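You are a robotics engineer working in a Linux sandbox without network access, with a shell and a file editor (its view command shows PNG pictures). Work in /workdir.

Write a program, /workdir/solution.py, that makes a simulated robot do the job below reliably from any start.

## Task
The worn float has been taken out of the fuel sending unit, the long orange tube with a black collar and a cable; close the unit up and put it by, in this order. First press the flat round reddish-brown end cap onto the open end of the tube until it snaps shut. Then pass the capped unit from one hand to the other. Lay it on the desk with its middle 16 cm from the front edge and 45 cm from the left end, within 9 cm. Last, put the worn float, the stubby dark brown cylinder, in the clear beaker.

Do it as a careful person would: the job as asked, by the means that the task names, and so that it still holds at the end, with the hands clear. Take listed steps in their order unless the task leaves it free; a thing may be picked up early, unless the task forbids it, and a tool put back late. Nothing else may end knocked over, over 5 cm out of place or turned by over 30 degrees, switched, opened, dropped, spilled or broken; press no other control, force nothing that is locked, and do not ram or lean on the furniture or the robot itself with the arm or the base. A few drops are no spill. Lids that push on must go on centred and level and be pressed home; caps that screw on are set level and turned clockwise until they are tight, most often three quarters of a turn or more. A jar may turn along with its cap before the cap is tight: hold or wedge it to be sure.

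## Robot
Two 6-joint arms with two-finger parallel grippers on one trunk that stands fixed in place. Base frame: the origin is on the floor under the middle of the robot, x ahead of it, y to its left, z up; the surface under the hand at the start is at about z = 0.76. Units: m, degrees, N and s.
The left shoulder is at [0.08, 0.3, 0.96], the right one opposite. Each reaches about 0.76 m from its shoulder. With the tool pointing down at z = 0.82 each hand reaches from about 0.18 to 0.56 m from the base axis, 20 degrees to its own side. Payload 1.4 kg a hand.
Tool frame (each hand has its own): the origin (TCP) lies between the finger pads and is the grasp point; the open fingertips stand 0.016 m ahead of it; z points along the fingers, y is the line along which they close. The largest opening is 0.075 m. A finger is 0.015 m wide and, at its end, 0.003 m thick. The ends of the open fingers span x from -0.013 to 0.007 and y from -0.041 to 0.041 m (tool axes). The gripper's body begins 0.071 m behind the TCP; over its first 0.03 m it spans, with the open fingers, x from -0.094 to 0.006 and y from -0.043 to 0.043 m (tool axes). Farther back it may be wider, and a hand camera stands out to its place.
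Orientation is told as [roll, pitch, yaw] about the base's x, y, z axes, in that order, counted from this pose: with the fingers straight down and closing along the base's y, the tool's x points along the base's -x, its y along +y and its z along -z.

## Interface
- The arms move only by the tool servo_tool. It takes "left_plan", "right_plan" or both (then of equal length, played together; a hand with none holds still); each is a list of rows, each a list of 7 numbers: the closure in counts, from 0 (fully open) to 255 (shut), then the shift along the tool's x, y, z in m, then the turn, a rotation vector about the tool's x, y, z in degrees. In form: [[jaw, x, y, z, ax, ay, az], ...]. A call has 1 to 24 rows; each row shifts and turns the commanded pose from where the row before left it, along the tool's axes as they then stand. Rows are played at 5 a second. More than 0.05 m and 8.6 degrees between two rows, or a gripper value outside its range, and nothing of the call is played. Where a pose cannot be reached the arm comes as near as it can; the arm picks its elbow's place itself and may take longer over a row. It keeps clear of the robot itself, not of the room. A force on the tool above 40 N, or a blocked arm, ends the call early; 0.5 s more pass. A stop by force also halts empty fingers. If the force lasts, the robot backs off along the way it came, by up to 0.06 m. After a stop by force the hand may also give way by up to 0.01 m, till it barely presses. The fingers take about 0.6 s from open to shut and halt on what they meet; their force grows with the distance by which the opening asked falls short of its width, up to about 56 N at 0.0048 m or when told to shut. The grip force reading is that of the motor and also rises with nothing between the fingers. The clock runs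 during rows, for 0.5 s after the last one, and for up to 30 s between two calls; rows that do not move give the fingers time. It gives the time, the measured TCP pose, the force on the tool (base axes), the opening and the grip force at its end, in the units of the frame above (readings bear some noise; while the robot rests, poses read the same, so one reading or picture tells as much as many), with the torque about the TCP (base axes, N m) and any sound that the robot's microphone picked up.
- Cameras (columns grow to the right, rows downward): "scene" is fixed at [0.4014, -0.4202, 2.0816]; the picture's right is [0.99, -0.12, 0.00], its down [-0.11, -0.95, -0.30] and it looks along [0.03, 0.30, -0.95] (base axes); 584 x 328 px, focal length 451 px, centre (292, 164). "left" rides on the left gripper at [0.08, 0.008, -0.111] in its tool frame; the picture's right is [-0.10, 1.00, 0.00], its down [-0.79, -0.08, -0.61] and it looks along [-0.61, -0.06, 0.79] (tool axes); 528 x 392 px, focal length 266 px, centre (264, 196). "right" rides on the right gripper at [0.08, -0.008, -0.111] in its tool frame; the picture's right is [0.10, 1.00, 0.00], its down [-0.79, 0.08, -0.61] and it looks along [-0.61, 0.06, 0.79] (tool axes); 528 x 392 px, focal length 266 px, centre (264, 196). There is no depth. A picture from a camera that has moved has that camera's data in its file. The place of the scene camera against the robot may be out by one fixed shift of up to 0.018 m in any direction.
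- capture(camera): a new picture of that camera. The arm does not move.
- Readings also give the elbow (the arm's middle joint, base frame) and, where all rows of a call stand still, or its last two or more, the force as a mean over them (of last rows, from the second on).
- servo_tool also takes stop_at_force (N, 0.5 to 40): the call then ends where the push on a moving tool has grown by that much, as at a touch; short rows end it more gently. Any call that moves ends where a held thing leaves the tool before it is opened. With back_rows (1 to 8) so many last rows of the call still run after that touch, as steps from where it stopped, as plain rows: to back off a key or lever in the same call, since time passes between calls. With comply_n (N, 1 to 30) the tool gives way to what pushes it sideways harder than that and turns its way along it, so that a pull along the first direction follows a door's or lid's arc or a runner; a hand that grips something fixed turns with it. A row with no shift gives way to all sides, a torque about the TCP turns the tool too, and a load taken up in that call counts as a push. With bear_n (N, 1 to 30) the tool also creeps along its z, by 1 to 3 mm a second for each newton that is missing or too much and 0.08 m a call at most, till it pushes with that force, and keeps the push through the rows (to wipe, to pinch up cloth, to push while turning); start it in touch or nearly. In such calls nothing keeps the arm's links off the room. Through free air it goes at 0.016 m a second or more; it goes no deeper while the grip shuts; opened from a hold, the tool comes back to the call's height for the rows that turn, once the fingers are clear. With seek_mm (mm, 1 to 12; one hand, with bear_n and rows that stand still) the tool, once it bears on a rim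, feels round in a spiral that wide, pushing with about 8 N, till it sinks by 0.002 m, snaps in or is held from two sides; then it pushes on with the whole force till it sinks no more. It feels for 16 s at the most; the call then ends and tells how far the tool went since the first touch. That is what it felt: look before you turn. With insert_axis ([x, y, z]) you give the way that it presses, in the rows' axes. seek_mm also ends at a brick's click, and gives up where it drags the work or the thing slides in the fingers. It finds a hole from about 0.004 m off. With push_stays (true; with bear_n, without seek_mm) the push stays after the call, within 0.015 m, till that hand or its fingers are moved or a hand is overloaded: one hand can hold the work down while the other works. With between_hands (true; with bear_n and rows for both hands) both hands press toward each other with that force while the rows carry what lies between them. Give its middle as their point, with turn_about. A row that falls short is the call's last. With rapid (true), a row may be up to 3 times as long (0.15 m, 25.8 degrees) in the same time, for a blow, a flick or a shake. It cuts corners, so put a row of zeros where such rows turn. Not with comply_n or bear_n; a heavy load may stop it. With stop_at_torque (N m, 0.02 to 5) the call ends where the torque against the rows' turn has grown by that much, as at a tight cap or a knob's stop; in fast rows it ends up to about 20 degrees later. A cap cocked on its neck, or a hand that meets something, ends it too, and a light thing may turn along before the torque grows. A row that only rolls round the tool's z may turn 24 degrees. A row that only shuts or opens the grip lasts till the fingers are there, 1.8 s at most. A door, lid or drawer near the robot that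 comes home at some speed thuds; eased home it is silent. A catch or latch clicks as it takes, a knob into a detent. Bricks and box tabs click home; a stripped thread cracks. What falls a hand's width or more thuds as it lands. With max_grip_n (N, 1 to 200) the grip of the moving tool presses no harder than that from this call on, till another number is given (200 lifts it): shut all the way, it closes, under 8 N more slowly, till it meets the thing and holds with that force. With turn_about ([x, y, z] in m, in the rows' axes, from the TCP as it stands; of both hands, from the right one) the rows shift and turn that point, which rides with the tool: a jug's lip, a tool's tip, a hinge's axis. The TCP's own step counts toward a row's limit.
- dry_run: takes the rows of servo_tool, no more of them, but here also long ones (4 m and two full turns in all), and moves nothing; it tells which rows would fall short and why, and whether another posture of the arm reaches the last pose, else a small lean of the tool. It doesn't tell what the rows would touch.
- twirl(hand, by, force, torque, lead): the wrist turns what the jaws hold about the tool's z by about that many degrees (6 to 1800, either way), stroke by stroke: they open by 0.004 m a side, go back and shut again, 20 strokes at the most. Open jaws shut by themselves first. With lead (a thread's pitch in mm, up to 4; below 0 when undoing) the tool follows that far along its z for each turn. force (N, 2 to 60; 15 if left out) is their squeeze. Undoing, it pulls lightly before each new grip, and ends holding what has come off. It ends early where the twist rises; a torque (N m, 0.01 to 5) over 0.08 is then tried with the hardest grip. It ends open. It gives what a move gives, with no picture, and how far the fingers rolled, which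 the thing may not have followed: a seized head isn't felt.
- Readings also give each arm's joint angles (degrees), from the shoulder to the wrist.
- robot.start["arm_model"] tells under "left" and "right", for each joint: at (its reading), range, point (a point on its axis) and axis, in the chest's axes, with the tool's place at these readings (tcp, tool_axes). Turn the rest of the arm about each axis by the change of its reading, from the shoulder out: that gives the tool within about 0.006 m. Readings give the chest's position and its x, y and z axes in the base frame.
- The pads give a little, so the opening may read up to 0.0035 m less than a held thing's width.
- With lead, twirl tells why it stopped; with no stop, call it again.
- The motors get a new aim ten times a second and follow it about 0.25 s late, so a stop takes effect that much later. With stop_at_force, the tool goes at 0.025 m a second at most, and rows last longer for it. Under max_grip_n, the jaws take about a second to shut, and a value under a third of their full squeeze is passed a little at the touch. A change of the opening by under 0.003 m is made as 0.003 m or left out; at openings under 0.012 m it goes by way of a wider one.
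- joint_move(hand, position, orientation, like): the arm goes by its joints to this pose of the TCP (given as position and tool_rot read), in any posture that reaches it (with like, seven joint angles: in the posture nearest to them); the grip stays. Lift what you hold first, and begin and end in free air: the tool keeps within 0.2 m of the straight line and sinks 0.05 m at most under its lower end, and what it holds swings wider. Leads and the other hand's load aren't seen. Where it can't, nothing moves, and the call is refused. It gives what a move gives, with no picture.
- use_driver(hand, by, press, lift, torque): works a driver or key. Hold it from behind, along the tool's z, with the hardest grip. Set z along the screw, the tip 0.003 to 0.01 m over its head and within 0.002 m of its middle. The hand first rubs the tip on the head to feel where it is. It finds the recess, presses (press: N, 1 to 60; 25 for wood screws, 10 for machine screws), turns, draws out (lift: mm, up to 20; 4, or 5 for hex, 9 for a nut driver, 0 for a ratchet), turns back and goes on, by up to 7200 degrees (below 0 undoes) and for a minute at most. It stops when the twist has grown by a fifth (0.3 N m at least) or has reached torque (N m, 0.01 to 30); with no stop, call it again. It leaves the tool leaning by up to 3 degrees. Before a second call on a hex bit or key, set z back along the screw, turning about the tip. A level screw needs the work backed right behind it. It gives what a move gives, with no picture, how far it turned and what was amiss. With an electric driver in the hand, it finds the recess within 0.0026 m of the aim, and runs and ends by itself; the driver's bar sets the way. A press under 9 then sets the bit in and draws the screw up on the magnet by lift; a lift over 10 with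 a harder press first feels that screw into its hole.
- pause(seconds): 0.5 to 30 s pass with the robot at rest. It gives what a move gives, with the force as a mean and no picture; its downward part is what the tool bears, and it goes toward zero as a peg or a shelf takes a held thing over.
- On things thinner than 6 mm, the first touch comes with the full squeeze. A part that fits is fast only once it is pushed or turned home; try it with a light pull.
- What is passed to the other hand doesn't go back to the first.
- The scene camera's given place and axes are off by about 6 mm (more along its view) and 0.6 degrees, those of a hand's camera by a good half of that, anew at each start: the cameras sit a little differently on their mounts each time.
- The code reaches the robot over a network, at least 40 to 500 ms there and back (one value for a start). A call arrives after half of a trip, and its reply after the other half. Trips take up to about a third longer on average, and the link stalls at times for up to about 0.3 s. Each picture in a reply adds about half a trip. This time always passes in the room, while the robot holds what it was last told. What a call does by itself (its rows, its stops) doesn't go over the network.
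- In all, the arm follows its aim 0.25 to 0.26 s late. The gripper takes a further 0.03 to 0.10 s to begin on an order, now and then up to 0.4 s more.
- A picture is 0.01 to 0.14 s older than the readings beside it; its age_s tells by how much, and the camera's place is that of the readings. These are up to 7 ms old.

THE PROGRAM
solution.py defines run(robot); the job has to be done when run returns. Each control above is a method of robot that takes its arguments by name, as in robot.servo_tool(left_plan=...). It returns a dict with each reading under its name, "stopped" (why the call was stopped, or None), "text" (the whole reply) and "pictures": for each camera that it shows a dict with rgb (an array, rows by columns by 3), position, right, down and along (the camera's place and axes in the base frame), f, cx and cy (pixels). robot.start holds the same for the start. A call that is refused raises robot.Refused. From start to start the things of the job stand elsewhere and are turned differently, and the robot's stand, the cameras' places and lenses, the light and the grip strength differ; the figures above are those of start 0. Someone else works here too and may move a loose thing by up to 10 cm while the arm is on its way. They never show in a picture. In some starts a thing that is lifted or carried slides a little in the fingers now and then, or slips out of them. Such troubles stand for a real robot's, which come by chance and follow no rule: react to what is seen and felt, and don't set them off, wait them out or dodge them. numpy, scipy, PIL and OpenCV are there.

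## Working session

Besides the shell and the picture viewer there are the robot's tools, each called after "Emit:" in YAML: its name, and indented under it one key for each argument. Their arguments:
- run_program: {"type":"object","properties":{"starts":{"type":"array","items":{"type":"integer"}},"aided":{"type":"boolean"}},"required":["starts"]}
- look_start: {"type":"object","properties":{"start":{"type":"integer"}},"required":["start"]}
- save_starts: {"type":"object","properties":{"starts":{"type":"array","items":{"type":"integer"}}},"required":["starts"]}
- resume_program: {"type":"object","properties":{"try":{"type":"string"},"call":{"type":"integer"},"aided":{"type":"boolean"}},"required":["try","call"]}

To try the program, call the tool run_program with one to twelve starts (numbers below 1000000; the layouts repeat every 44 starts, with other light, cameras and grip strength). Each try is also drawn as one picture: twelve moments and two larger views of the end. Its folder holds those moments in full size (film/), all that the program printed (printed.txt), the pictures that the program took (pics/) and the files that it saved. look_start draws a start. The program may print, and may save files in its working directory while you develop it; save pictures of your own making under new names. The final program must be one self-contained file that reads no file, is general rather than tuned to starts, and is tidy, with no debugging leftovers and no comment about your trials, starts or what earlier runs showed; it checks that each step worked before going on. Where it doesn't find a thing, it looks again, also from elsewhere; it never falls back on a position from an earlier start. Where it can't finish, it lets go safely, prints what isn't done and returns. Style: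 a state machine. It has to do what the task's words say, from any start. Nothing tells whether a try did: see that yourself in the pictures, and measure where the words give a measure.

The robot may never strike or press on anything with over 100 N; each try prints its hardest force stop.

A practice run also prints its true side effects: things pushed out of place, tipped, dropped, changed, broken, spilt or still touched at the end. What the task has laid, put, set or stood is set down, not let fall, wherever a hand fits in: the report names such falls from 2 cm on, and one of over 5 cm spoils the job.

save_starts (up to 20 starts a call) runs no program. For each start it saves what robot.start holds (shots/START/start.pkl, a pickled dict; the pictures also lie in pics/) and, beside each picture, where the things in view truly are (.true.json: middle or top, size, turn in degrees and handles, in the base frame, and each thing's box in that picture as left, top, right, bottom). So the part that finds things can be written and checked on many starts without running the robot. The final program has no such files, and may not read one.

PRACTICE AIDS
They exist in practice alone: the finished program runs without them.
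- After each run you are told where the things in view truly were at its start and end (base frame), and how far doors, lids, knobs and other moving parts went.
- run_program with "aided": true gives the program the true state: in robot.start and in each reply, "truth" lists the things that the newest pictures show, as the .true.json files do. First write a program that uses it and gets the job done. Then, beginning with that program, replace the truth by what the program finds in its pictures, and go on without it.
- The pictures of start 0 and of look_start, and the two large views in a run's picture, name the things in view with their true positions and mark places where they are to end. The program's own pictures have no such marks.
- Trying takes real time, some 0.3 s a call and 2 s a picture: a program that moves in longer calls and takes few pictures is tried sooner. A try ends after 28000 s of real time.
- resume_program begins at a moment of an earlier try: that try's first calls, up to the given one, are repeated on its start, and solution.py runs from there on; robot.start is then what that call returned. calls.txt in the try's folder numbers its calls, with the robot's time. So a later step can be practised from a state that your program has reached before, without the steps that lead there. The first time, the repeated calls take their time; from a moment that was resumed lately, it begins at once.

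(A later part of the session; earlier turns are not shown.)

```bash
cd /workdir && cat dev/judge.py dev/ends.py; python3 dev/judge.py 0.517 -0.238 -85 0.511 0.107  0.447 -0.269 -89 0.489 0.085  0.414 -0.352 -97 0.513 0.012  0.423 -0.325 -93 0.472 0.038  0.436 -0.311 -86 0.462 0.046  0.459 -0.216 -85 0.45 0.128  0.458 -0.286 -93 0.519 0.067  0.445 -0.308 -96 0.495 0.04  0.446 -0.272 -91 0.47 0.093  0.487 -0.237 -84 0.47 0.156; python3 dev/ends.py 067
```

```text
import sys,numpy as np
# judge.py  deskx desky yaw unitx unity ...
a=np.array(sys.argv[1:],float).reshape(-1,5)
for x,y,w,ux,uy in a:
    h=lambda d:np.array([np.cos(np.radians(d)),np.sin(np.radians(d))])
    print(round(float(np.linalg.norm([x,y]-0.35*h(w)+0.028*h(w+90)-[ux,uy])),3),end=' ')
import glob,cv2,numpy as np,sys
T=[]
for d in sorted(glob.glob(f'/workdir/runs/{sys.argv[1]}_*')):
    f=sorted(glob.glob(d+'/pics/*_scene.png'))[-1]; im=cv2.imread(f); im=cv2.resize(im,None,fx=.85,fy=.85,interpolation=cv2.INTER_AREA)
    im=((im/255)**.8*255).astype(np.uint8)
    cv2.putText(im,d[-3:],(2,12),0,.45,(0,255,0)); T.append(im)
while len(T)%3: T.append(T[0]*0)
cv2.imwrite('/workdir/v/m.png',np.vstack([np.hstack(T[i:i+3]) for i in range(0,len(T),3)]))
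0.007 0.02 0.035 0.015 0.023 0.01 0.016 0.015 0.019 0.043 
```

View /workdir/v/m.png

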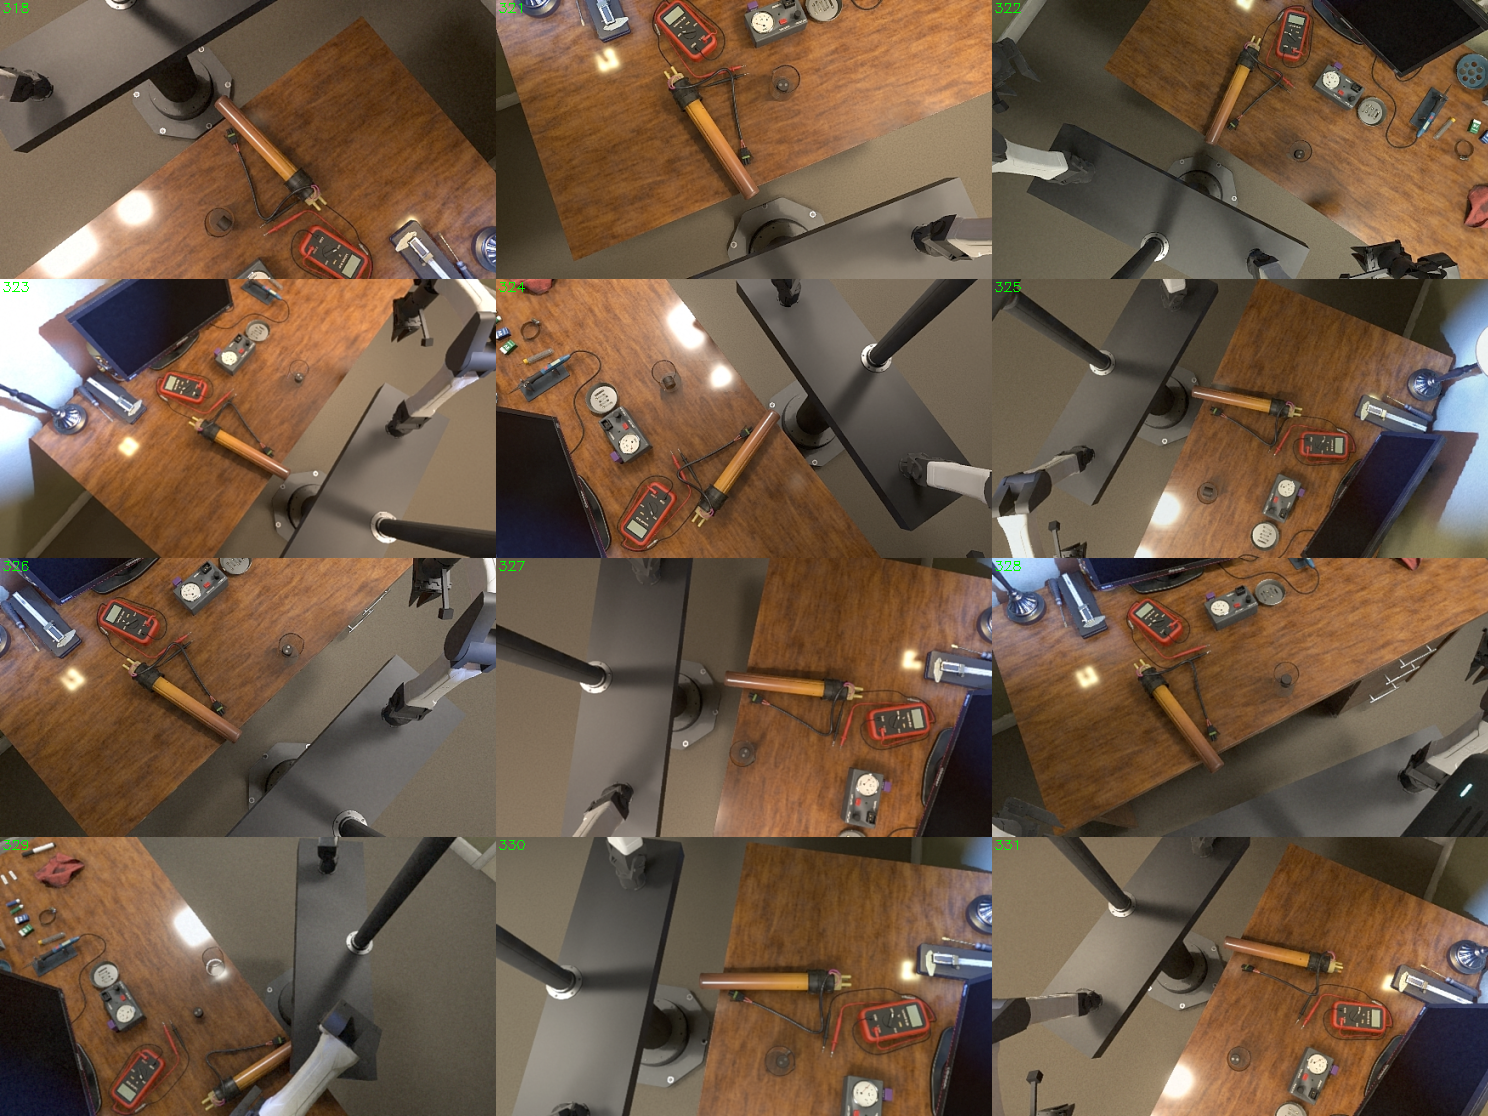

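View /workdir/runs/067_start328/film.png

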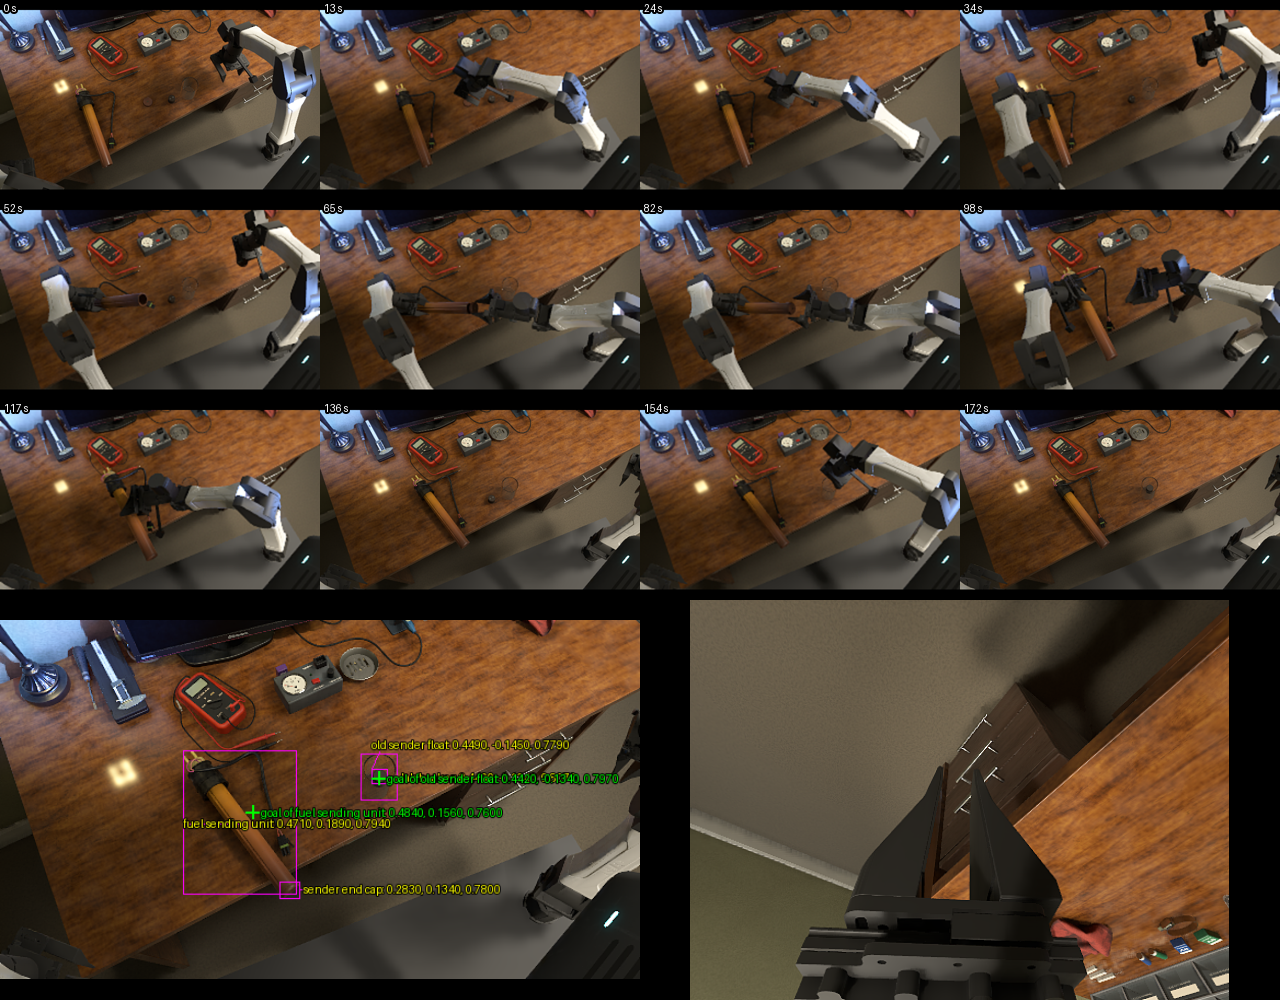

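```bash
cd /workdir && ls -d runs/*_start21 runs/*_start65 runs/*_start241 runs/*_start285 runs/*resum* 2>/dev/null; for d in $(ls -d runs/*start21* runs/*start65* runs/*start241* 2>/dev/null | grep -E "start(21|65|241)($|_)"); do echo "== $d"; head -c 1500 $d/printed.txt; done; cat src/x_probe.py
```

```text
runs/004_start21
runs/021_start21
runs/025_start21
runs/026_start21
runs/027_start21
runs/028_start21
runs/033_start65
runs/034_start65
runs/035_start65
runs/043_start21
runs/050_start21
runs/051_start21
runs/052_start21
runs/053_start241
runs/062_start285
== runs/004_start21
== runs/021_start21
== runs/025_start21
Traceback (most recent call last):
  File "solution.py", line 793, in run
    try: _run(Spy(robot))
         ~~~~^^^^^^^^^^^^
  File "solution.py", line 764, in run
    R.move(R.aim.shifted([0.05,0.05,0])); dev('moved')
    ~~~~~~^^^^^^^^^^^^^^^^^^^^^^^^^^^^^^
  File "solution.py", line 230, in move
    self.rig.move({self: goals}, pace, rest)
    ~~~~~~~~~~~~~^^^^^^^^^^^^^^^^^^^^^^^^^^^
  File "solution.py", line 332, in move
    raise Setback("a pose was out of reach")
<run_path>.Setback: a pose was out of reach
== runs/026_start21
take_unit: the unit is nowhere within reach
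take_unit: a move was stopped (stopped in row 2 (left hand): the force on the tool passed its limit at 40 N (the readings are from after the stop); the commanded pose is now the measured one)
recover: a move was stopped (stopped in row 4 (left hand): the force on the tool passed its limit at 41 N (the readings are from after the stop); the commanded pose is now the measured one)
recover: a move was stopped (stopped in row 4 (left hand): the force on the tool passed its limit at 42 N (the readings are from after the stop); the commanded pose is now the measured one)
recover: a move was stopped (stopped in row 4 (left hand): the force on the tool passed its limit at 42 N (the readings are from after the stop); the commanded pose is now the measured one)
recover: a move was stopped (stopped in row 4 (left hand): the force on the tool passed its limit at 41 N (the readings are from after the stop); the commanded pose is now the measured one)
recover: a move was stopped (stopped in row 4 (left hand): the force on the tool passed its limit at 43 N (the readings are from after the stop); the commanded pose is now the measured one)
recover: a move was stopped (stopped in row 3 (left hand): the force on the tool passed its limit at 41 N (the readings are from after the stop); the commanded pose is now the measured one)
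Not done: press the cap onto the tube
Not done: pass the unit to the other hand
Not done: lay the unit at its place
Not done== runs/027_start21
take_unit: a move was stopped (stopped in row 2 (left hand): the force on the tool passed its limit at 40 N (the readings are from after the stop); the commanded pose is now the measured one)
recover: a move was stopped (stopped in row 4 (left hand): the force on the tool passed its limit at 40 N (the readings are from after the stop); the commanded pose is now the measured one)
recover: a move was stopped (stopped in row 4 (left hand): the force on the tool passed its limit at 40 N (the readings are from after the stop); the commanded pose is now the measured one)
recover: a move was stopped (stopped in row 4 (left hand): the force on the tool passed its limit at 40 N (the readings are from after the stop); the commanded pose is now the measured one)
recover: a move was stopped (stopped in row 4 (left hand): the force on the tool passed its limit at 40 N (the readings are from after the stop); the commanded pose is now the measured one)
recover: a move was stopped (stopped in row 4 (left hand): the force on the tool passed its limit at 40 N (the readings are from after the stop); the commanded pose is now the measured one)
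recover: a move was stopped (stopped in row 4 (left hand): the force on the tool passed its limit at 40 N (the readings are from after the stop); the commanded pose is now the measured one)
Not done: press the cap onto the tube
Not done: pass the unit to the other hand
Not done: lay the unit at its place
Not done: put the float in the beaker
== runs/028_start21
== runs/033_start65
== runs/034_start65
Traceback (most recent call last):
  File "solution.py", line 1410, in run
    try: _run(Spy(robot))
         ~~~~^^^^^^^^^^^^
  File "solution.py", line 1378, in run
    state = state()
  File "solution.py", line 1166, in take_unit
    arm = self.left if "pass" in self.to_do else self.right
                                 ^^^^^^^^^^
AttributeError: 'Job' object has no attribute 'to_do'
== runs/035_start65
take_unit: a move was stopped (stopped in row 3 (left hand): the force on the tool passed its limit at 43 N (the readings are from after the stop); the commanded pose is now the measured one)
recover: a move was stopped (stopped in row 4 (left hand): the force on the tool passed its limit at 43 N (the readings are from after the stop); the commanded pose is now the measured one)
recover: a move was stopped (stopped in row 4 (left hand): the force on the tool passed its limit at 43 N (the readings are from after the stop); the commanded pose is now the measured one)
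recover: a move was stopped (stopped in row 4 (left hand): the force on the tool passed its limit at 43 N (the readings are from after the stop); the commanded pose is now the measured one)
recover: a move was stopped (stopped in row 4 (left hand): the force on the tool passed its limit at 43 N (the readings are from after the stop); the commanded pose is now the measured one)
recover: a move was stopped (stopped in row 4 (left hand): the force on the tool passed its limit at 43 N (the readings are from after the stop); the commanded pose is now the measured one)
recover: a move was stopped (stopped in row 4 (left hand): the force on the tool passed its limit at 43 N (the readings are from after the stop); the commanded pose is now the measured one)
recover: a move was stopped (stopped in row 4 (left hand): the force on the tool passed its limit at 42 N (the readings are from after the stop); the commanded pose is == runs/043_start21
take_unit: the unit is stuck fast and would have to be forced
Not done: press the cap onto the tube
Not done: pass the unit to the other hand
Not done: lay the unit at its place
Not done: put the float in the beaker
== runs/050_start21
Traceback (most recent call last):
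  File "solution.py", line 1548, in run
    try: _run(Spy(robot))
         ~~~~^^^^^^^^^^^^
  File "solution.py", line 1513, in run
    travel(R,goal); R.look()
    ~~~~~~^^^^^^^^
  File "solution.py", line 962, in travel
    arm.move(raised(arm.aim), raised(goal), goal, pace=pace)
    ~~~~~~~~^^^^^^^^^^^^^^^^^^^^^^^^^^^^^^^^^^^^^^^^^^^^^^^^
  File "solution.py", line 238, in move
    self.rig.move({self: goals}, pace, rest)
    ~~~~~~~~~~~~~^^^^^^^^^^^^^^^^^^^^^^^^^^^
  File "solution.py", line 374, in move
    raise Setback("a pose was out of reach")
<run_path>.Setback: a pose was out of reach
== runs/051_start21
Traceback (most recent call last):
  File "solution.py", line 1548, in run
    try: _run(Spy(robot))
         ~~~~^^^^^^^^^^^^
  File "solution.py", line 1521, in run
    L.move(home.shifted(s*d),pace=.3,rest=2); note(name,s,(L.pose.position-p0)*1e3,L.force)
    ~~~~~~^^^^^^^^^^^^^^^^^^^^^^^^^^^^^^^^^^
  File "solution.py", line 238, in move
    self.rig.move({self: goals}, pace, rest)
    ~~~~~~~~~~~~~^^^^^^^^^^^^^^^^^^^^^^^^^^^
  File "solution.py", line 374, in move
    raise Setback("a pose was out of reach")
<run_path>.Setback: a pose was out of reach
== runs/052_start21
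== runs/053_start241
take_unit: the unit is stuck fast and would have to be forced
Not done: press the cap onto the tube
Not done: pass the unit to the other hand
Not done: lay the unit at its place
Not done: put the float in the beaker
def run(robot):
    job=Job(robot); L,R,desk=job.left,job.right,job.desk
    for a in(L,R): a.swing_to(a.pose)
    goal=Pose([.27,.16,.80],tool_axes(heading(130),35,35))
    note(R.reaches(goal))
    R.move(aside(R,0,.33,.96,10),aside(R,-45,.38,.96,15)); R.swing_to(Pose([.27,.15,.93],goal.axes))
    with contextlib.suppress(Setback): R.move(goal)
    R.look()
    desk.places[UNIT]=Sighting(np.array([.3279,.492,.7986]),unit(np.array([-.771,-.629,-.101])))
    way=desk.follow(L,UNIT,astride(L),(0.15,0.07,0.03))
    L.settle(way(desk.places[UNIT]),0.002,3,pace=0.3)
    L.grip(UNIT,desk.places[UNIT],20,200)
    L.aim=L.pose; p0=L.pose.position; ax=unit(desk.places[UNIT].axis*[1,1,0]); side=np.cross(UP,ax)
    try:
      for pull,s in((8,0),(14,0),(14,8),(14,-8),(14,14),(14,-14),(16,18),(16,-18),(16,18),(16,-18),(18,22),(18,-22),(18,22),(18,-22)):
        job.rig.bear({L:(-pull*ax+s*side-2*UP,0)},4); note(pull,s,np.array([-ax,side,UP])@(L.pose.position-p0)*1e3,np.array([-ax,side,UP])@L.force)
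        if -ax@(L.pose.position-p0)>.03: break
    except Setback as e: note(e)
    job.rig.ease({L:0}); R.look(); L.look(); job.rig.look()head: cannot open 'runs/004_start21/printed.txt' for reading: No such file or directory
head: cannot open 'runs/033_start65/printed.txt' for reading: No such file or directory
```

View /workdir/runs/067_start329/film.png

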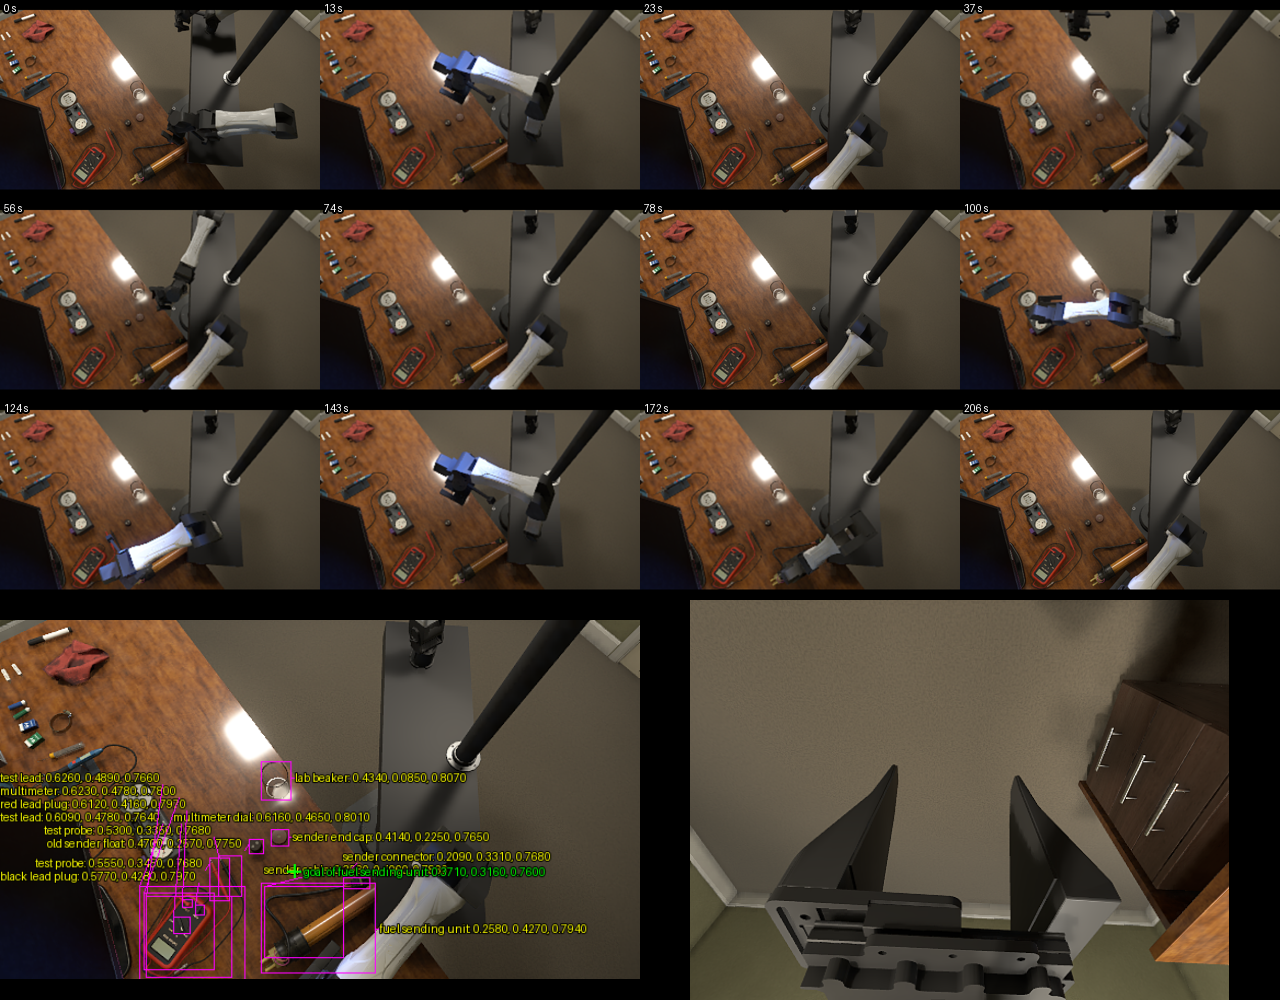

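```bash
cd /workdir && tail -25 runs/052_start21/notes.txt; tail -22 runs/051_start21/notes.txt | cut -c1-200
```

```text
[2] True
[5] TEXT ["right hand out of reach, approached as far as the arm can: row 4 (row 4: the arm would meet the robot's body; short by 0.017 m and 0.0 degrees)"]
[7] TEXT ["right hand out of reach, approached as far as the arm can: row 1 (row 1: the arm would meet the robot's body; short by 0.017 m and 1.0 degrees)"]
[9] TEXT ["right hand out of reach, approached as far as the arm can: row 1 (row 1: the arm would meet the robot's body; short by 0.017 m and 1.0 degrees)"]
[13] close unit <[331.1 499.9 799.3] [-0.772 -0.626 -0.112] 0.86> [3.2 7.9 0.7]
[15] close unit <[328.3 497.5 798.5] [-0.772 -0.627 -0.106] 0.91> [-2.9 -2.4 -0.7]
[17] close unit <[326.8 496.3 797.8] [-0.773 -0.627 -0.103] 0.88> [-1.4 -1.1 -0.8]
[23] 8 0 [2. 2.1 0.7] [-9.9 -0.3 1.9]
[24] 14 0 [3.7 3.5 1.7] [-14.2 0.6 0.9]
[25] 14 8 [2.4 7.2 1.8] [-14.9 -6.8 1.3]
[26] 14 -8 [5. 1.3 1.6] [-9.4 7.9 -0.8]
[27] 14 14 [1.6 8.5 2.1] [-10.2 -11. 1.4]
[28] 14 -14 [6.1 0.2 1.7] [-11.6 11.2 -0.4]
[29] 16 18 [ 1.3 10.3 2.3] [-14. -15. -0.7]
[30] 16 -18 [ 7.5 -0.1 1.8] [-14.9 15.6 1.6]
[31] 16 18 [ 1.6 10.2 2.3] [-14. -13.8 0.9]
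[32] 16 -18 [ 7.3 -0.1 1.9] [-15.4 14.1 2.4]
[33] 18 22 [ 1.9 12.3 2.7] [-16.7 -17.2 0.3]
[34] 18 -22 [ 8.5 -0. 2.1] [-17.8 17.7 0.7]
[35] 18 22 [ 1.7 12.8 2.7] [-17. -18.7 0.7]
[36] 18 -22 [8.8 0.4 1.9] [-17.5 18.7 0.5]
[2] True
[8] close unit <[331. 500. 799.1] [-0.772 -0.626 -0.114] 0.88> [3.1 8. 0.5]
[10] close unit <[328.5 497.3 798.2] [-0.772 -0.626 -0.107] 0.88> [-2.5 -2.8 -0.9]
[12] close unit <[326.8 495.9 797.7] [-0.773 -0.626 -0.104] 0.89> [-1.8 -1.4 -0.5]
[16] side+ 0.01 [ 0.8 -1.4 -0.5] [-3.5 3.6 1.9]
[17] side+ 0.02 [ 1.1 -2.6 -1.4] [-6.4 4.6 2. ]
[20] side- 0.01 [-0.5 1.6 -0.4] [ 4.9 -5. -0.2]
[21] TEXT ["left hand out of reach, approached as far as the arm can: row 1 (row 1: the arm would meet the robot's body; short by 0.003 m and 0.0 degrees)"]
[23] TEXT ["left hand out of reach, approached as far as the arm can: row 2 (row 2: the arm would meet the robot's body; short by 0.005 m and 1.0 degrees)"]
[25] TEXT ["left hand out of reach, approached as far as the arm can: row 2 (row 2: the arm would meet the robot's body; short by 0.005 m and 1.0 degrees)"]
```

Emit:
run_program:
  starts: [332,333,334,335,336,337,338,339,340,341,342,343]

```text
start 332: the program ran to its end; ended at 186 s after 135 calls; force stops 0; side effects: none; picture: runs/068_start332/film.png
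truly, at the start (base frame, m): fuel sending unit middle [0.428, 0.252, 0.794], turned -153.0 degrees; desk front top [0.473, -0.253, 0.76], turned -83.0 degrees; old sender float middle [0.346, -0.107, 0.775], turned -62.0 degrees; lab beaker middle [0.533, -0.252, 0.807], turned 42.0 degrees; sender connector middle [0.335, 0.201, 0.767], turned 73.0 degrees; connector latch middle [0.32, 0.19, 0.767], turned to -0.0 degrees (shut 0.0, open 14.0); sender cable middle [0.498, 0.177, 0.782]; sender end cap middle [0.444, -0.005, 0.765], turned -83.0 degrees; fuse holder cap middle [0.71, -0.197, 0.821], turned -83.0 degrees; tester switch middle [0.705, -0.157, 0.814], turned to -10.0 degrees (shut -10.0, open 10.0); test probe middle [0.605, 0.026, 0.768], turned 114.0 degrees; one amp fuse middle [0.736, -0.262, 0.767], turned -88.0 degrees; fuse dish middle [0.739, -0.288, 0.77], turned -83.0 degrees; smoked five amp fuse middle [0.741, -0.31, 0.767], turned -83.0 degrees; fuel gauge tester middle [0.732, -0.142, 0.795], turned -83.0 degrees; test probe middle [0.632, 0.02, 0.768], turned 110.0 degrees
truly, at the end (base frame, m): fuel sending unit middle [0.448, 0.122, 0.792], turned 114.0 degrees; desk front top [0.473, -0.253, 0.76], turned -83.0 degrees; old sender float middle [0.541, -0.251, 0.779], turned -82.0 degrees; lab beaker middle [0.533, -0.252, 0.807], turned 42.0 degrees
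truly, parts that move: connector latch turns from 0 (shut) to 14 (open) degrees: -0 at the start, -0 to -0 on the way, -0 at the end; tester switch turns from -10 (shut) to 10 (open) degrees: -10 at the start, -10 to -10 on the way, -10 at the end; multimeter dial turns from 0 (shut) to 135 (open) degrees: 0 at the start, 0 to 0 on the way, 0 at the end; caliper slider slides from 0 (shut) to 150 (open) mm: 0 at the start, 0 to 0 on the way, 0 at the end; fuel gauge needle turns from 0 (shut) to 100 (open) degrees: -0 at the start, -0 to -0 on the way, -0 at the end; keyboard tray slides from 0 (shut) to 280 (open) mm: 0 at the start, 0 to 0 on the way, 0 at the end; monitor power key slides from 0 (shut) to 1 (open) mm: -0 at the start, -0 to -0 on the way, -0 at the end

start 333: the program ran to its end; ended at 184 s after 134 calls; force stops 0; side effects: none; picture: runs/068_start333/film.png
truly, at the start (base frame, m): fuel sending unit middle [0.489, 0.204, 0.794], turned -159.0 degrees; old sender float middle [0.498, -0.197, 0.775], turned 103.0 degrees; lab beaker middle [0.434, -0.274, 0.807], turned -161.0 degrees; sender connector middle [0.391, 0.164, 0.767], turned 67.0 degrees; connector latch middle [0.374, 0.155, 0.767], turned to -0.0 degrees (shut 0.0, open 14.0); sender cable middle [0.55, 0.122, 0.782]; sender end cap middle [0.476, -0.053, 0.765], turned -90.0 degrees; fuse holder cap middle [0.72, -0.273, 0.821], turned -90.0 degrees; tester switch middle [0.719, -0.233, 0.814], turned to -10.0 degrees (shut -10.0, open 10.0); fuel gauge tester middle [0.748, -0.221, 0.795], turned -90.0 degrees; fuse dish middle [0.738, -0.366, 0.77], turned -90.0 degrees; test probe middle [0.64, -0.04, 0.768], turned 108.0 degrees; test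 probe middle [0.666, -0.048, 0.768], turned 104.0 degrees; tester battery middle [0.79, -0.176, 0.796], turned -90.0 degrees
truly, at the end (base frame, m): fuel sending unit middle [0.511, 0.04, 0.795], turned 125.0 degrees; old sender float middle [0.42, -0.272, 0.779], turned 162.0 degrees; lab beaker middle [0.434, -0.274, 0.807], turned -161.0 degrees
truly, parts that move: connector latch turns from 0 (shut) to 14 (open) degrees: -0 at the start, -0 to -0 on the way, -0 at the end; tester switch turns from -10 (shut) to 10 (open) degrees: -10 at the start, -10 to -10 on the way, -10 at the end; multimeter dial turns from 0 (shut) to 135 (open) degrees: 0 at the start, 0 to 0 on the way, 0 at the end

start 334: the program ran to its end; ended at 213 s after 145 calls; force stops 0; side effects: none; picture: runs/068_start334/film.png
truly, at the start (base frame, m): fuel sending unit middle [0.465, 0.251, 0.794], turned -158.0 degrees; desk front top [0.46, -0.256, 0.76], turned -89.0 degrees; old sender float middle [0.356, -0.153, 0.775], turned 84.0 degrees; lab beaker middle [0.568, -0.224, 0.807], turned -114.0 degrees; sender connector middle [0.368, 0.21, 0.767], turned 68.0 degrees; connector latch middle [0.351, 0.2, 0.767], turned to -0.0 degrees (shut 0.0, open 14.0); sender cable middle [0.527, 0.169, 0.782]; fuse holder cap middle [0.702, -0.224, 0.821], turned -89.0 degrees; sender end cap middle [0.456, -0.006, 0.765], turned -89.0 degrees; tester switch middle [0.701, -0.183, 0.814], turned to -10.0 degrees (shut -10.0, open 10.0); fuse dish middle [0.721, -0.316, 0.77], turned -89.0 degrees; fuel gauge tester middle [0.729, -0.171, 0.795], turned -89.0 degrees; test probe middle [0.619, 0.009, 0.768], turned 109.0 degrees; test probe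 middle [0.645, 0.001, 0.768], turned 105.0 degrees; black lead plug middle [0.715, 0.051, 0.797], turned -69.0 degrees; tester battery middle [0.771, -0.125, 0.796], turned -89.0 degrees
truly, at the end (base frame, m): fuel sending unit middle [0.483, 0.09, 0.795], turned 146.0 degrees; desk front top [0.46, -0.256, 0.76], turned -89.0 degrees; old sender float middle [0.558, -0.224, 0.779], turned 65.0 degrees; lab beaker middle [0.568, -0.224, 0.807], turned -114.0 degrees
truly, parts that move: connector latch turns from 0 (shut) to 14 (open) degrees: -0 at the start, -0 to -0 on the way, -0 at the end; tester switch turns from -10 (shut) to 10 (open) degrees: -10 at the start, -10 to -10 on the way, -10 at the end; multimeter dial turns from 0 (shut) to 135 (open) degrees: 0 at the start, 0 to 0 on the way, 0 at the end; fuel gauge needle turns from 0 (shut) to 100 (open) degrees: -0 at the start, -0 to -0 on the way, -0 at the end; caliper slider slides from 0 (shut) to 150 (open) mm: 0 at the start, 0 to 0 on the way, 0 at the end; keyboard tray slides from 0 (shut) to 280 (open) mm: 0 at the start, 0 to 0 on the way, 0 at the end

start 335: the program ran to its end; ended at 251 s after 172 calls; force stops 0; side effects: none; picture: runs/068_start335/film.png
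truly, at the start (base frame, m): fuel sending unit middle [0.43, 0.28, 0.794], turned -153.0 degrees; desk front top [0.468, -0.226, 0.76], turned -84.0 degrees; old sender float middle [0.357, 0.009, 0.775], turned 143.0 degrees; lab beaker middle [0.417, -0.157, 0.807], turned -69.0 degrees; sender connector middle [0.337, 0.23, 0.767], turned 73.0 degrees; connector latch middle [0.321, 0.219, 0.767], turned to -0.0 degrees (shut 0.0, open 14.0); sender cable middle [0.499, 0.203, 0.782]; sender end cap middle [0.443, 0.023, 0.765], turned -84.0 degrees; test probe middle [0.604, 0.051, 0.768], turned 114.0 degrees; fuse holder cap middle [0.706, -0.173, 0.821], turned -84.0 degrees; tester switch middle [0.702, -0.133, 0.814], turned to -10.0 degrees (shut -10.0, open 10.0); test probe middle [0.631, 0.045, 0.768], turned 109.0 degrees; fuse dish middle [0.733, -0.264, 0.77], turned -84.0 degrees; smoked five amp fuse middle [0.736, -0.287, 0.767], turned -84.0 degrees; one amp fuse middle [0.731, -0.239, 0.767], turned -89.0 degrees; one amp fuse middle [0.736, -0.251, 0.767], turned -84.0 degrees
truly, at the end (base frame, m): fuel sending unit middle [0.465, 0.142, 0.795], turned 131.0 degrees; desk front top [0.468, -0.226, 0.76], turned -84.0 degrees; old sender float middle [0.415, -0.164, 0.779], turned 126.0 degrees; lab beaker middle [0.417, -0.155, 0.807], turned -69.0 degrees
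truly, parts that move: connector latch turns from 0 (shut) to 14 (open) degrees: -0 at the start, -0 to -0 on the way, -0 at the end; tester switch turns from -10 (shut) to 10 (open) degrees: -10 at the start, -10 to -10 on the way, -10 at the end; fuel gauge needle turns from 0 (shut) to 100 (open) degrees: -0 at the start, -0 to -0 on the way, -0 at the end; monitor power key slides from 0 (shut) to 1 (open) mm: -0 at the start, -0 to -0 on the way, -0 at the end; multimeter dial turns from 0 (shut) to 135 (open) degrees: 0 at the start, 0 to 0 on the way, 0 at the end; soldering iron power key slides from 0 (shut) to 1 (open) mm: -0 at the start, -0 to -0 on the way, -0 at the end

start 336: the program ran to its end; ended at 187 s after 138 calls; force stops 0; side effects: none; picture: runs/068_start336/film.png
truly, at the start (base frame, m): fuel sending unit middle [0.437, 0.202, 0.794], turned -158.0 degrees; desk front top [0.43, -0.305, 0.76], turned -89.0 degrees; old sender float middle [0.385, -0.172, 0.775], turned 113.0 degrees; lab beaker middle [0.438, -0.246, 0.807], turned -8.0 degrees; sender connector middle [0.34, 0.161, 0.767], turned 68.0 degrees; connector latch middle [0.323, 0.151, 0.767], turned to -0.0 degrees (shut 0.0, open 14.0); sender cable middle [0.499, 0.12, 0.782]; sender end cap middle [0.427, -0.055, 0.765], turned -89.0 degrees; fuse holder cap middle [0.672, -0.274, 0.821], turned -89.0 degrees; tester switch middle [0.671, -0.233, 0.814], turned to -10.0 degrees (shut -10.0, open 10.0); fuel gauge tester middle [0.7, -0.222, 0.795], turned -89.0 degrees; fuse dish middle [0.691, -0.367, 0.77], turned -89.0 degrees; smoked five amp fuse middle [0.691, -0.389, 0.767], turned -89.0 degrees; test probe middle [0.59, -0.041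, 0.768], turned 109.0 degrees; test probe middle [0.616, -0.049, 0.768], turned 104.0 degrees; tester battery middle [0.741, -0.176, 0.796], turned -89.0 degrees
truly, at the end (base frame, m): fuel sending unit middle [0.492, 0.06, 0.795], turned 126.0 degrees; desk front top [0.43, -0.305, 0.76], turned -89.0 degrees; old sender float middle [0.432, -0.257, 0.779], turned 163.0 degrees; lab beaker middle [0.438, -0.246, 0.807], turned -8.0 degrees
truly, parts that move: connector latch turns from 0 (shut) to 14 (open) degrees: -0 at the start, -0 to -0 on the way, -0 at the end; tester switch turns from -10 (shut) to 10 (open) degrees: -10 at the start, -10 to -10 on the way, -10 at the end; multimeter dial turns from 0 (shut) to 135 (open) degrees: 0 at the start, 0 to 0 on the way, 0 at the end; fuel gauge needle turns from 0 (shut) to 100 (open) degrees: -0 at the start, -0 to -0 on the way, -0 at the end; caliper slider slides from 0 (shut) to 150 (open) mm: 0 at the start, 0 to 0 on the way, 0 at the end

start 337: the program ran to its end; ended at 173 s after 135 calls; force stops 0; side effects: none; picture: runs/068_start337/film.png
truly, at the start (base frame, m): fuel sending unit middle [0.471, 0.135, 0.794], turned -164.0 degrees; desk front top [0.419, -0.369, 0.76], turned -94.0 degrees; old sender float middle [0.355, -0.21, 0.775], turned 58.0 degrees; lab beaker middle [0.521, -0.382, 0.807], turned -171.0 degrees; sender end cap middle [0.438, -0.12, 0.765], turned -94.0 degrees; sender connector middle [0.37, 0.103, 0.767], turned 62.0 degrees; connector latch middle [0.353, 0.095, 0.767], turned to -0.0 degrees (shut 0.0, open 14.0); tester switch middle [0.665, -0.319, 0.814], turned to -10.0 degrees (shut -10.0, open 10.0); fuse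 holder cap middle [0.662, -0.359, 0.821], turned -94.0 degrees; sender cable middle [0.525, 0.048, 0.782]; test probe middle [0.602, -0.12, 0.768], turned 103.0 degrees; fuel gauge tester middle [0.694, -0.31, 0.795], turned -94.0 degrees; test probe middle [0.627, -0.131, 0.768], turned 99.0 degrees; fuse dish middle [0.673, -0.454, 0.77], turned -94.0 degrees; smoked five amp fuse middle [0.671, -0.476, 0.767], turned -94.0 degrees; tester battery middle [0.74, -0.268, 0.796], turned -94.0 degrees
truly, at the end (base frame, m): fuel sending unit middle [0.474, 0.005, 0.794], turned 125.0 degrees; desk front top [0.419, -0.369, 0.76], turned -94.0 degrees; old sender float middle [0.506, -0.383, 0.779], turned 31.0 degrees; lab beaker middle [0.521, -0.382, 0.807], turned -171.0 degrees
truly, parts that move: connector latch turns from 0 (shut) to 14 (open) degrees: -0 at the start, -0 to -0 on the way, -0 at the end; tester switch turns from -10 (shut) to 10 (open) degrees: -10 at the start, -10 to -10 on the way, -10 at the end; multimeter dial turns from 0 (shut) to 135 (open) degrees: 0 at the start, 0 to 0 on the way, 0 at the end; keyboard tray slides from 0 (shut) to 280 (open) mm: 0 at the start, 0 to 0 on the way, 0 at the end; monitor power key slides from 0 (shut) to 1 (open) mm: -0 at the start, -0 to -0 on the way, -0 at the end

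start 338: the program ran to its end; ended at 181 s after 137 calls; force stops 0; side effects: none; picture: runs/068_start338/film.png
truly, at the start (base frame, m): fuel sending unit middle [0.49, 0.201, 0.794], turned -158.0 degrees; desk front top [0.49, -0.306, 0.76], turned -88.0 degrees; old sender float middle [0.383, -0.149, 0.775], turned -153.0 degrees; lab beaker middle [0.5, -0.186, 0.807], turned -121.0 degrees; sender connector middle [0.394, 0.158, 0.767], turned 68.0 degrees; connector latch middle [0.377, 0.149, 0.767], turned to -0.0 degrees (shut 0.0, open 14.0); sender cable middle [0.553, 0.12, 0.782]; sender end cap middle [0.484, -0.056, 0.765], turned -88.0 degrees; fuse holder cap middle [0.732, -0.272, 0.821], turned -88.0 degrees; tester switch middle [0.731, -0.231, 0.814], turned to -10.0 degrees (shut -10.0, open 10.0); fuel gauge tester middle [0.759, -0.219, 0.795], turned -88.0 degrees; fuse dish middle [0.752, -0.364, 0.77], turned -88.0 degrees; smoked five amp fuse middle [0.753, -0.387, 0.767], turned -88.0 degrees; test probe middle [0.647, -0.04, 0.768], turned 109.0 degrees; test probe middle [0.673, -0.048, 0.768], turned 105.0 degrees; tester battery middle [0.8, -0.173, 0.796], turned -88.0 degrees
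truly, at the end (base frame, m): fuel sending unit middle [0.498, 0.083, 0.792], turned 111.0 degrees; desk front top [0.49, -0.306, 0.76], turned -88.0 degrees; old sender float middle [0.5, -0.197, 0.78], turned -52.0 degrees; lab beaker middle [0.5, -0.186, 0.807], turned -121.0 degrees
truly, parts that move: connector latch turns from 0 (shut) to 14 (open) degrees: -0 at the start, -0 to -0 on the way, -0 at the end; tester switch turns from -10 (shut) to 10 (open) degrees: -10 at the start, -10 to -10 on the way, -10 at the end; multimeter dial turns from 0 (shut) to 135 (open) degrees: 0 at the start, 0 to 0 on the way, 0 at the end; keyboard tray slides from 0 (shut) to 280 (open) mm: 0 at the start, 0 to 0 on the way, 0 at the end

start 339: the program ran to its end; ended at 188 s after 139 calls; force stops 0; side effects: none; picture: runs/068_start339/film.png
truly, at the start (base frame, m): fuel sending unit middle [0.51, 0.195, 0.794], turned -164.0 degrees; desk front top [0.457, -0.309, 0.76], turned -94.0 degrees; old sender float middle [0.517, -0.143, 0.775], turned -119.0 degrees; lab beaker middle [0.549, -0.29, 0.807], turned 52.0 degrees; sender connector middle [0.41, 0.163, 0.767], turned 62.0 degrees; connector latch middle [0.392, 0.155, 0.767], turned to -0.0 degrees (shut 0.0, open 14.0); sender cable middle [0.564, 0.107, 0.782]; sender end cap middle [0.477, -0.06, 0.765], turned -94.0 degrees; fuse holder cap middle [0.701, -0.3, 0.821], turned -94.0 degrees; tester switch middle [0.704, -0.26, 0.814], turned to -10.0 degrees (shut -10.0, open 10.0); fuel gauge tester middle [0.733, -0.251, 0.795], turned -94.0 degrees; fuse dish middle [0.712, -0.394, 0.77], turned -94.0 degrees; test probe middle [0.641, -0.061, 0.768], turned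 103.0 degrees; test probe middle [0.666, -0.072, 0.768], turned 99.0 degrees; tester battery middle [0.779, -0.209, 0.796], turned -94.0 degrees; red lead plug middle [0.756, -0.062, 0.797], turned -74.0 degrees
truly, at the end (base frame, m): fuel sending unit middle [0.523, 0.051, 0.795], turned 122.0 degrees; desk front top [0.457, -0.309, 0.76], turned -94.0 degrees; old sender float middle [0.544, -0.295, 0.779], turned -28.0 degrees; lab beaker middle [0.549, -0.289, 0.807], turned 52.0 degrees
truly, parts that move: connector latch turns from 0 (shut) to 14 (open) degrees: -0 at the start, -0 to -0 on the way, -0 at the end; tester switch turns from -10 (shut) to 10 (open) degrees: -10 at the start, -10 to -10 on the way, -10 at the end; multimeter dial turns from 0 (shut) to 135 (open) degrees: 0 at the start, 0 to 0 on the way, 0 at the end; fuel gauge needle turns from 0 (shut) to 100 (open) degrees: -0 at the start, -0 to -0 on the way, -0 at the end

start 340: the program ran to its end; ended at 197 s after 131 calls; force stops 0; side effects: none; picture: runs/068_start340/film.png
truly, at the start (base frame, m): fuel sending unit middle [0.419, 0.253, 0.794], turned -159.0 degrees; desk front top [0.409, -0.254, 0.76], turned -89.0 degrees; old sender float middle [0.352, -0.071, 0.775], turned 155.0 degrees; lab beaker middle [0.481, -0.167, 0.807], turned -49.0 degrees; sender connector middle [0.321, 0.212, 0.767], turned 67.0 degrees; connector latch middle [0.304, 0.203, 0.767], turned to -0.0 degrees (shut 0.0, open 14.0); sender cable middle [0.48, 0.171, 0.782]; fuse holder cap middle [0.651, -0.224, 0.821], turned -89.0 degrees; tester switch middle [0.651, -0.183, 0.814], turned to -10.0 degrees (shut -10.0, open 10.0); one amp fuse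 middle [0.67, -0.291, 0.767], turned -94.0 degrees; five amp fuse middle [0.67, -0.315, 0.767], turned -84.0 degrees; fuse dish middle [0.67, -0.317, 0.77], turned -89.0 degrees; smoked five amp fuse middle [0.67, -0.339, 0.767], turned -89.0 degrees; one amp fuse middle [0.674, -0.303, 0.767], turned -89.0 degrees; fifteen amp fuse middle [0.674, -0.327, 0.767], turned -94.0 degrees; fuel gauge tester middle [0.679, -0.172, 0.795], turned -89.0 degrees
truly, at the end (base frame, m): fuel sending unit middle [0.45, 0.102, 0.795], turned 127.0 degrees; desk front top [0.409, -0.254, 0.76], turned -89.0 degrees; old sender float middle [0.475, -0.181, 0.779], turned 157.0 degrees; lab beaker middle [0.48, -0.167, 0.807], turned -49.0 degrees
truly, parts that move: connector latch turns from 0 (shut) to 14 (open) degrees: -0 at the start, -0 to -0 on the way, -0 at the end; tester switch turns from -10 (shut) to 10 (open) degrees: -10 at the start, -10 to -10 on the way, -10 at the end; multimeter dial turns from 0 (shut) to 135 (open) degrees: 0 at the start, 0 to 0 on the way, 0 at the end; fuel gauge needle turns from 0 (shut) to 100 (open) degrees: -0 at the start, -0 to -0 on the way, -0 at the end; caliper slider slides from 0 (shut) to 150 (open) mm: 0 at the start, 0 to 0 on the way, 0 at the end

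start 341: the program ran to its end; ended at 171 s after 134 calls; force stops 0; side effects: none; picture: runs/068_start341/film.png
truly, at the start (base frame, m): fuel sending unit middle [0.437, 0.212, 0.794], turned -164.0 degrees; desk front top [0.385, -0.292, 0.76], turned -94.0 degrees; old sender float middle [0.29, -0.078, 0.775], turned -63.0 degrees; lab beaker middle [0.422, -0.253, 0.807], turned -155.0 degrees; sender connector middle [0.336, 0.18, 0.767], turned 63.0 degrees; connector latch middle [0.319, 0.172, 0.767], turned to -0.0 degrees (shut 0.0, open 14.0); sender cable middle [0.491, 0.125, 0.782]; fuse holder cap middle [0.628, -0.283, 0.821], turned -94.0 degrees; tester switch middle [0.631, -0.242, 0.814], turned to -10.0 degrees (shut -10.0, open 10.0); one amp fuse middle [0.641, -0.352, 0.767], turned -99.0 degrees; five amp fuse middle [0.639, -0.376, 0.767], turned -89.0 degrees; fuse dish middle [0.639, -0.377, 0.77], turned -94.0 degrees; one amp fuse middle [0.644, -0.364, 0.767], turned -94.0 degrees; fuel gauge tester middle [0.661, -0.233, 0.795], turned -94.0 degrees; sender end cap middle [0.404, -0.043, 0.765], turned -94.0 degrees; tester battery middle [0.706, -0.191, 0.796], turned -94.0 degrees
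truly, at the end (base frame, m): fuel sending unit middle [0.446, 0.063, 0.795], turned 125.0 degrees; desk front top [0.385, -0.292, 0.76], turned -94.0 degrees; old sender float middle [0.413, -0.262, 0.779], turned -100.0 degrees; lab beaker middle [0.422, -0.253, 0.807], turned -155.0 degrees
truly, parts that move: connector latch turns from 0 (shut) to 14 (open) degrees: -0 at the start, -0 to -0 on the way, -0 at the end; tester switch turns from -10 (shut) to 10 (open) degrees: -10 at the start, -10 to -10 on the way, -10 at the end; fuel gauge needle turns from 0 (shut) to 100 (open) degrees: -0 at the start, -0 to -0 on the way, -0 at the end; multimeter dial turns from 0 (shut) to 135 (open) degrees: 0 at the start, 0 to 0 on the way, 0 at the end; monitor power key slides from 0 (shut) to 1 (open) mm: -0 at the start, -0 to -0 on the way, -0 at the end; caliper slider slides from 0 (shut) to 150 (open) mm: 0 at the start, 0 to 0 on the way, 0 at the end; keyboard tray slides from 0 (shut) to 280 (open) mm: 0 at the start, 0 to 0 on the way, 0 at the end

start 342: the program ran to its end; ended at 194 s after 135 calls; force stops 0; side effects: none; picture: runs/068_start342/film.png
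truly, at the start (base frame, m): fuel sending unit middle [0.466, 0.186, 0.794], turned -166.0 degrees; desk front top [0.396, -0.317, 0.76], turned -96.0 degrees; old sender float middle [0.369, -0.07, 0.775], turned -10.0 degrees; lab beaker middle [0.457, -0.308, 0.807], turned 30.0 degrees; sender connector middle [0.365, 0.157, 0.767], turned 60.0 degrees; connector latch middle [0.347, 0.15, 0.767], turned to -0.0 degrees (shut 0.0, open 14.0); fuse holder cap middle [0.64, -0.316, 0.821], turned -96.0 degrees; sender cable middle [0.518, 0.096, 0.782]; tester switch middle [0.645, -0.275, 0.814], turned to -10.0 degrees (shut -10.0, open 10.0); sender end cap middle [0.424, -0.068, 0.765], turned -96.0 degrees; fuel gauge tester middle [0.674, -0.267, 0.795], turned -96.0 degrees; one amp fuse middle [0.65, -0.385, 0.767], turned -101.0 degrees; one amp fuse middle [0.653, -0.397, 0.767], turned -96.0 degrees; fuse dish middle [0.648, -0.41, 0.77], turned -96.0 degrees; test probe middle [0.588, -0.075, 0.768], turned 101.0 degrees; test probe middle [0.613, -0.086, 0.768], turned 97.0 degrees
truly, at the end (base frame, m): fuel sending unit middle [0.454, 0.058, 0.794], turned -142.0 degrees; desk front top [0.396, -0.317, 0.76], turned -96.0 degrees; old sender float middle [0.46, -0.321, 0.779], turned -53.0 degrees; lab beaker middle [0.457, -0.308, 0.807], turned 30.0 degrees
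truly, parts that move: connector latch turns from 0 (shut) to 14 (open) degrees: -0 at the start, -0 to -0 on the way, -0 at the end; tester switch turns from -10 (shut) to 10 (open) degrees: -10 at the start, -10 to -10 on the way, -10 at the end; multimeter dial turns from 0 (shut) to 135 (open) degrees: 0 at the start, 0 to 0 on the way, 0 at the end; caliper slider slides from 0 (shut) to 150 (open) mm: 0 at the start, 0 to 0 on the way, 0 at the end

start 343: the program ran to its end; ended at 226 s after 141 calls; force stops 0; side effects: none; picture: runs/068_start343/film.png
truly, at the start (base frame, m): fuel sending unit middle [0.468, 0.192, 0.794], turned -160.0 degrees; desk front top [0.452, -0.315, 0.76], turned -90.0 degrees; old sender float middle [0.367, -0.138, 0.775], turned -137.0 degrees; lab beaker middle [0.42, -0.232, 0.807], turned 28.0 degrees; sender connector middle [0.37, 0.153, 0.767], turned 67.0 degrees; connector latch middle [0.353, 0.143, 0.767], turned to -0.0 degrees (shut 0.0, open 14.0); sender cable middle [0.529, 0.108, 0.782]; sender end cap middle [0.453, -0.065, 0.765], turned -90.0 degrees; fuse holder cap middle [0.694, -0.288, 0.821], turned -90.0 degrees; fuel gauge tester middle [0.723, -0.236, 0.795], turned -90.0 degrees; fuse dish middle [0.712, -0.381, 0.77], turned -90.0 degrees; test probe middle [0.617, -0.054, 0.768], turned 108.0 degrees; test probe middle [0.643, -0.063, 0.768], turned 103.0 degrees; tester battery middle [0.766, -0.192, 0.796], turned -90.0 degrees; red lead plug middle [0.732, -0.046, 0.797], turned -70.0 degrees; black lead plug middle [0.714, -0.014, 0.797], turned -70.0 degrees
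truly, at the end (base frame, m): fuel sending unit middle [0.488, 0.066, 0.792], turned 108.0 degrees; desk front top [0.452, -0.315, 0.76], turned -90.0 degrees; old sender float middle [0.469, -0.147, 0.779], turned -144.0 degrees; lab beaker middle [0.457, -0.152, 0.807], turned 27.0 degrees
truly, parts that move: connector latch turns from 0 (shut) to 14 (open) degrees: -0 at the start, -0 to -0 on the way, -0 at the end; multimeter dial turns from 0 (shut) to 135 (open) degrees: 0 at the start, 0 to 0 on the way, 0 at the end; tester switch turns from -10 (shut) to 10 (open) degrees: -10 at the start, -10 to -10 on the way, -10 at the end; fuel gauge needle turns from 0 (shut) to 100 (open) degrees: -0 at the start, -0 to -0 on the way, -0 at the end; caliper slider slides from 0 (shut) to 150 (open) mm: 0 at the start, 0 to 0 on the way, 0 at the end; keyboard tray slides from 0 (shut) to 280 (open) mm: 0 at the start, 0 to 0 on the way, 0 at the end
```

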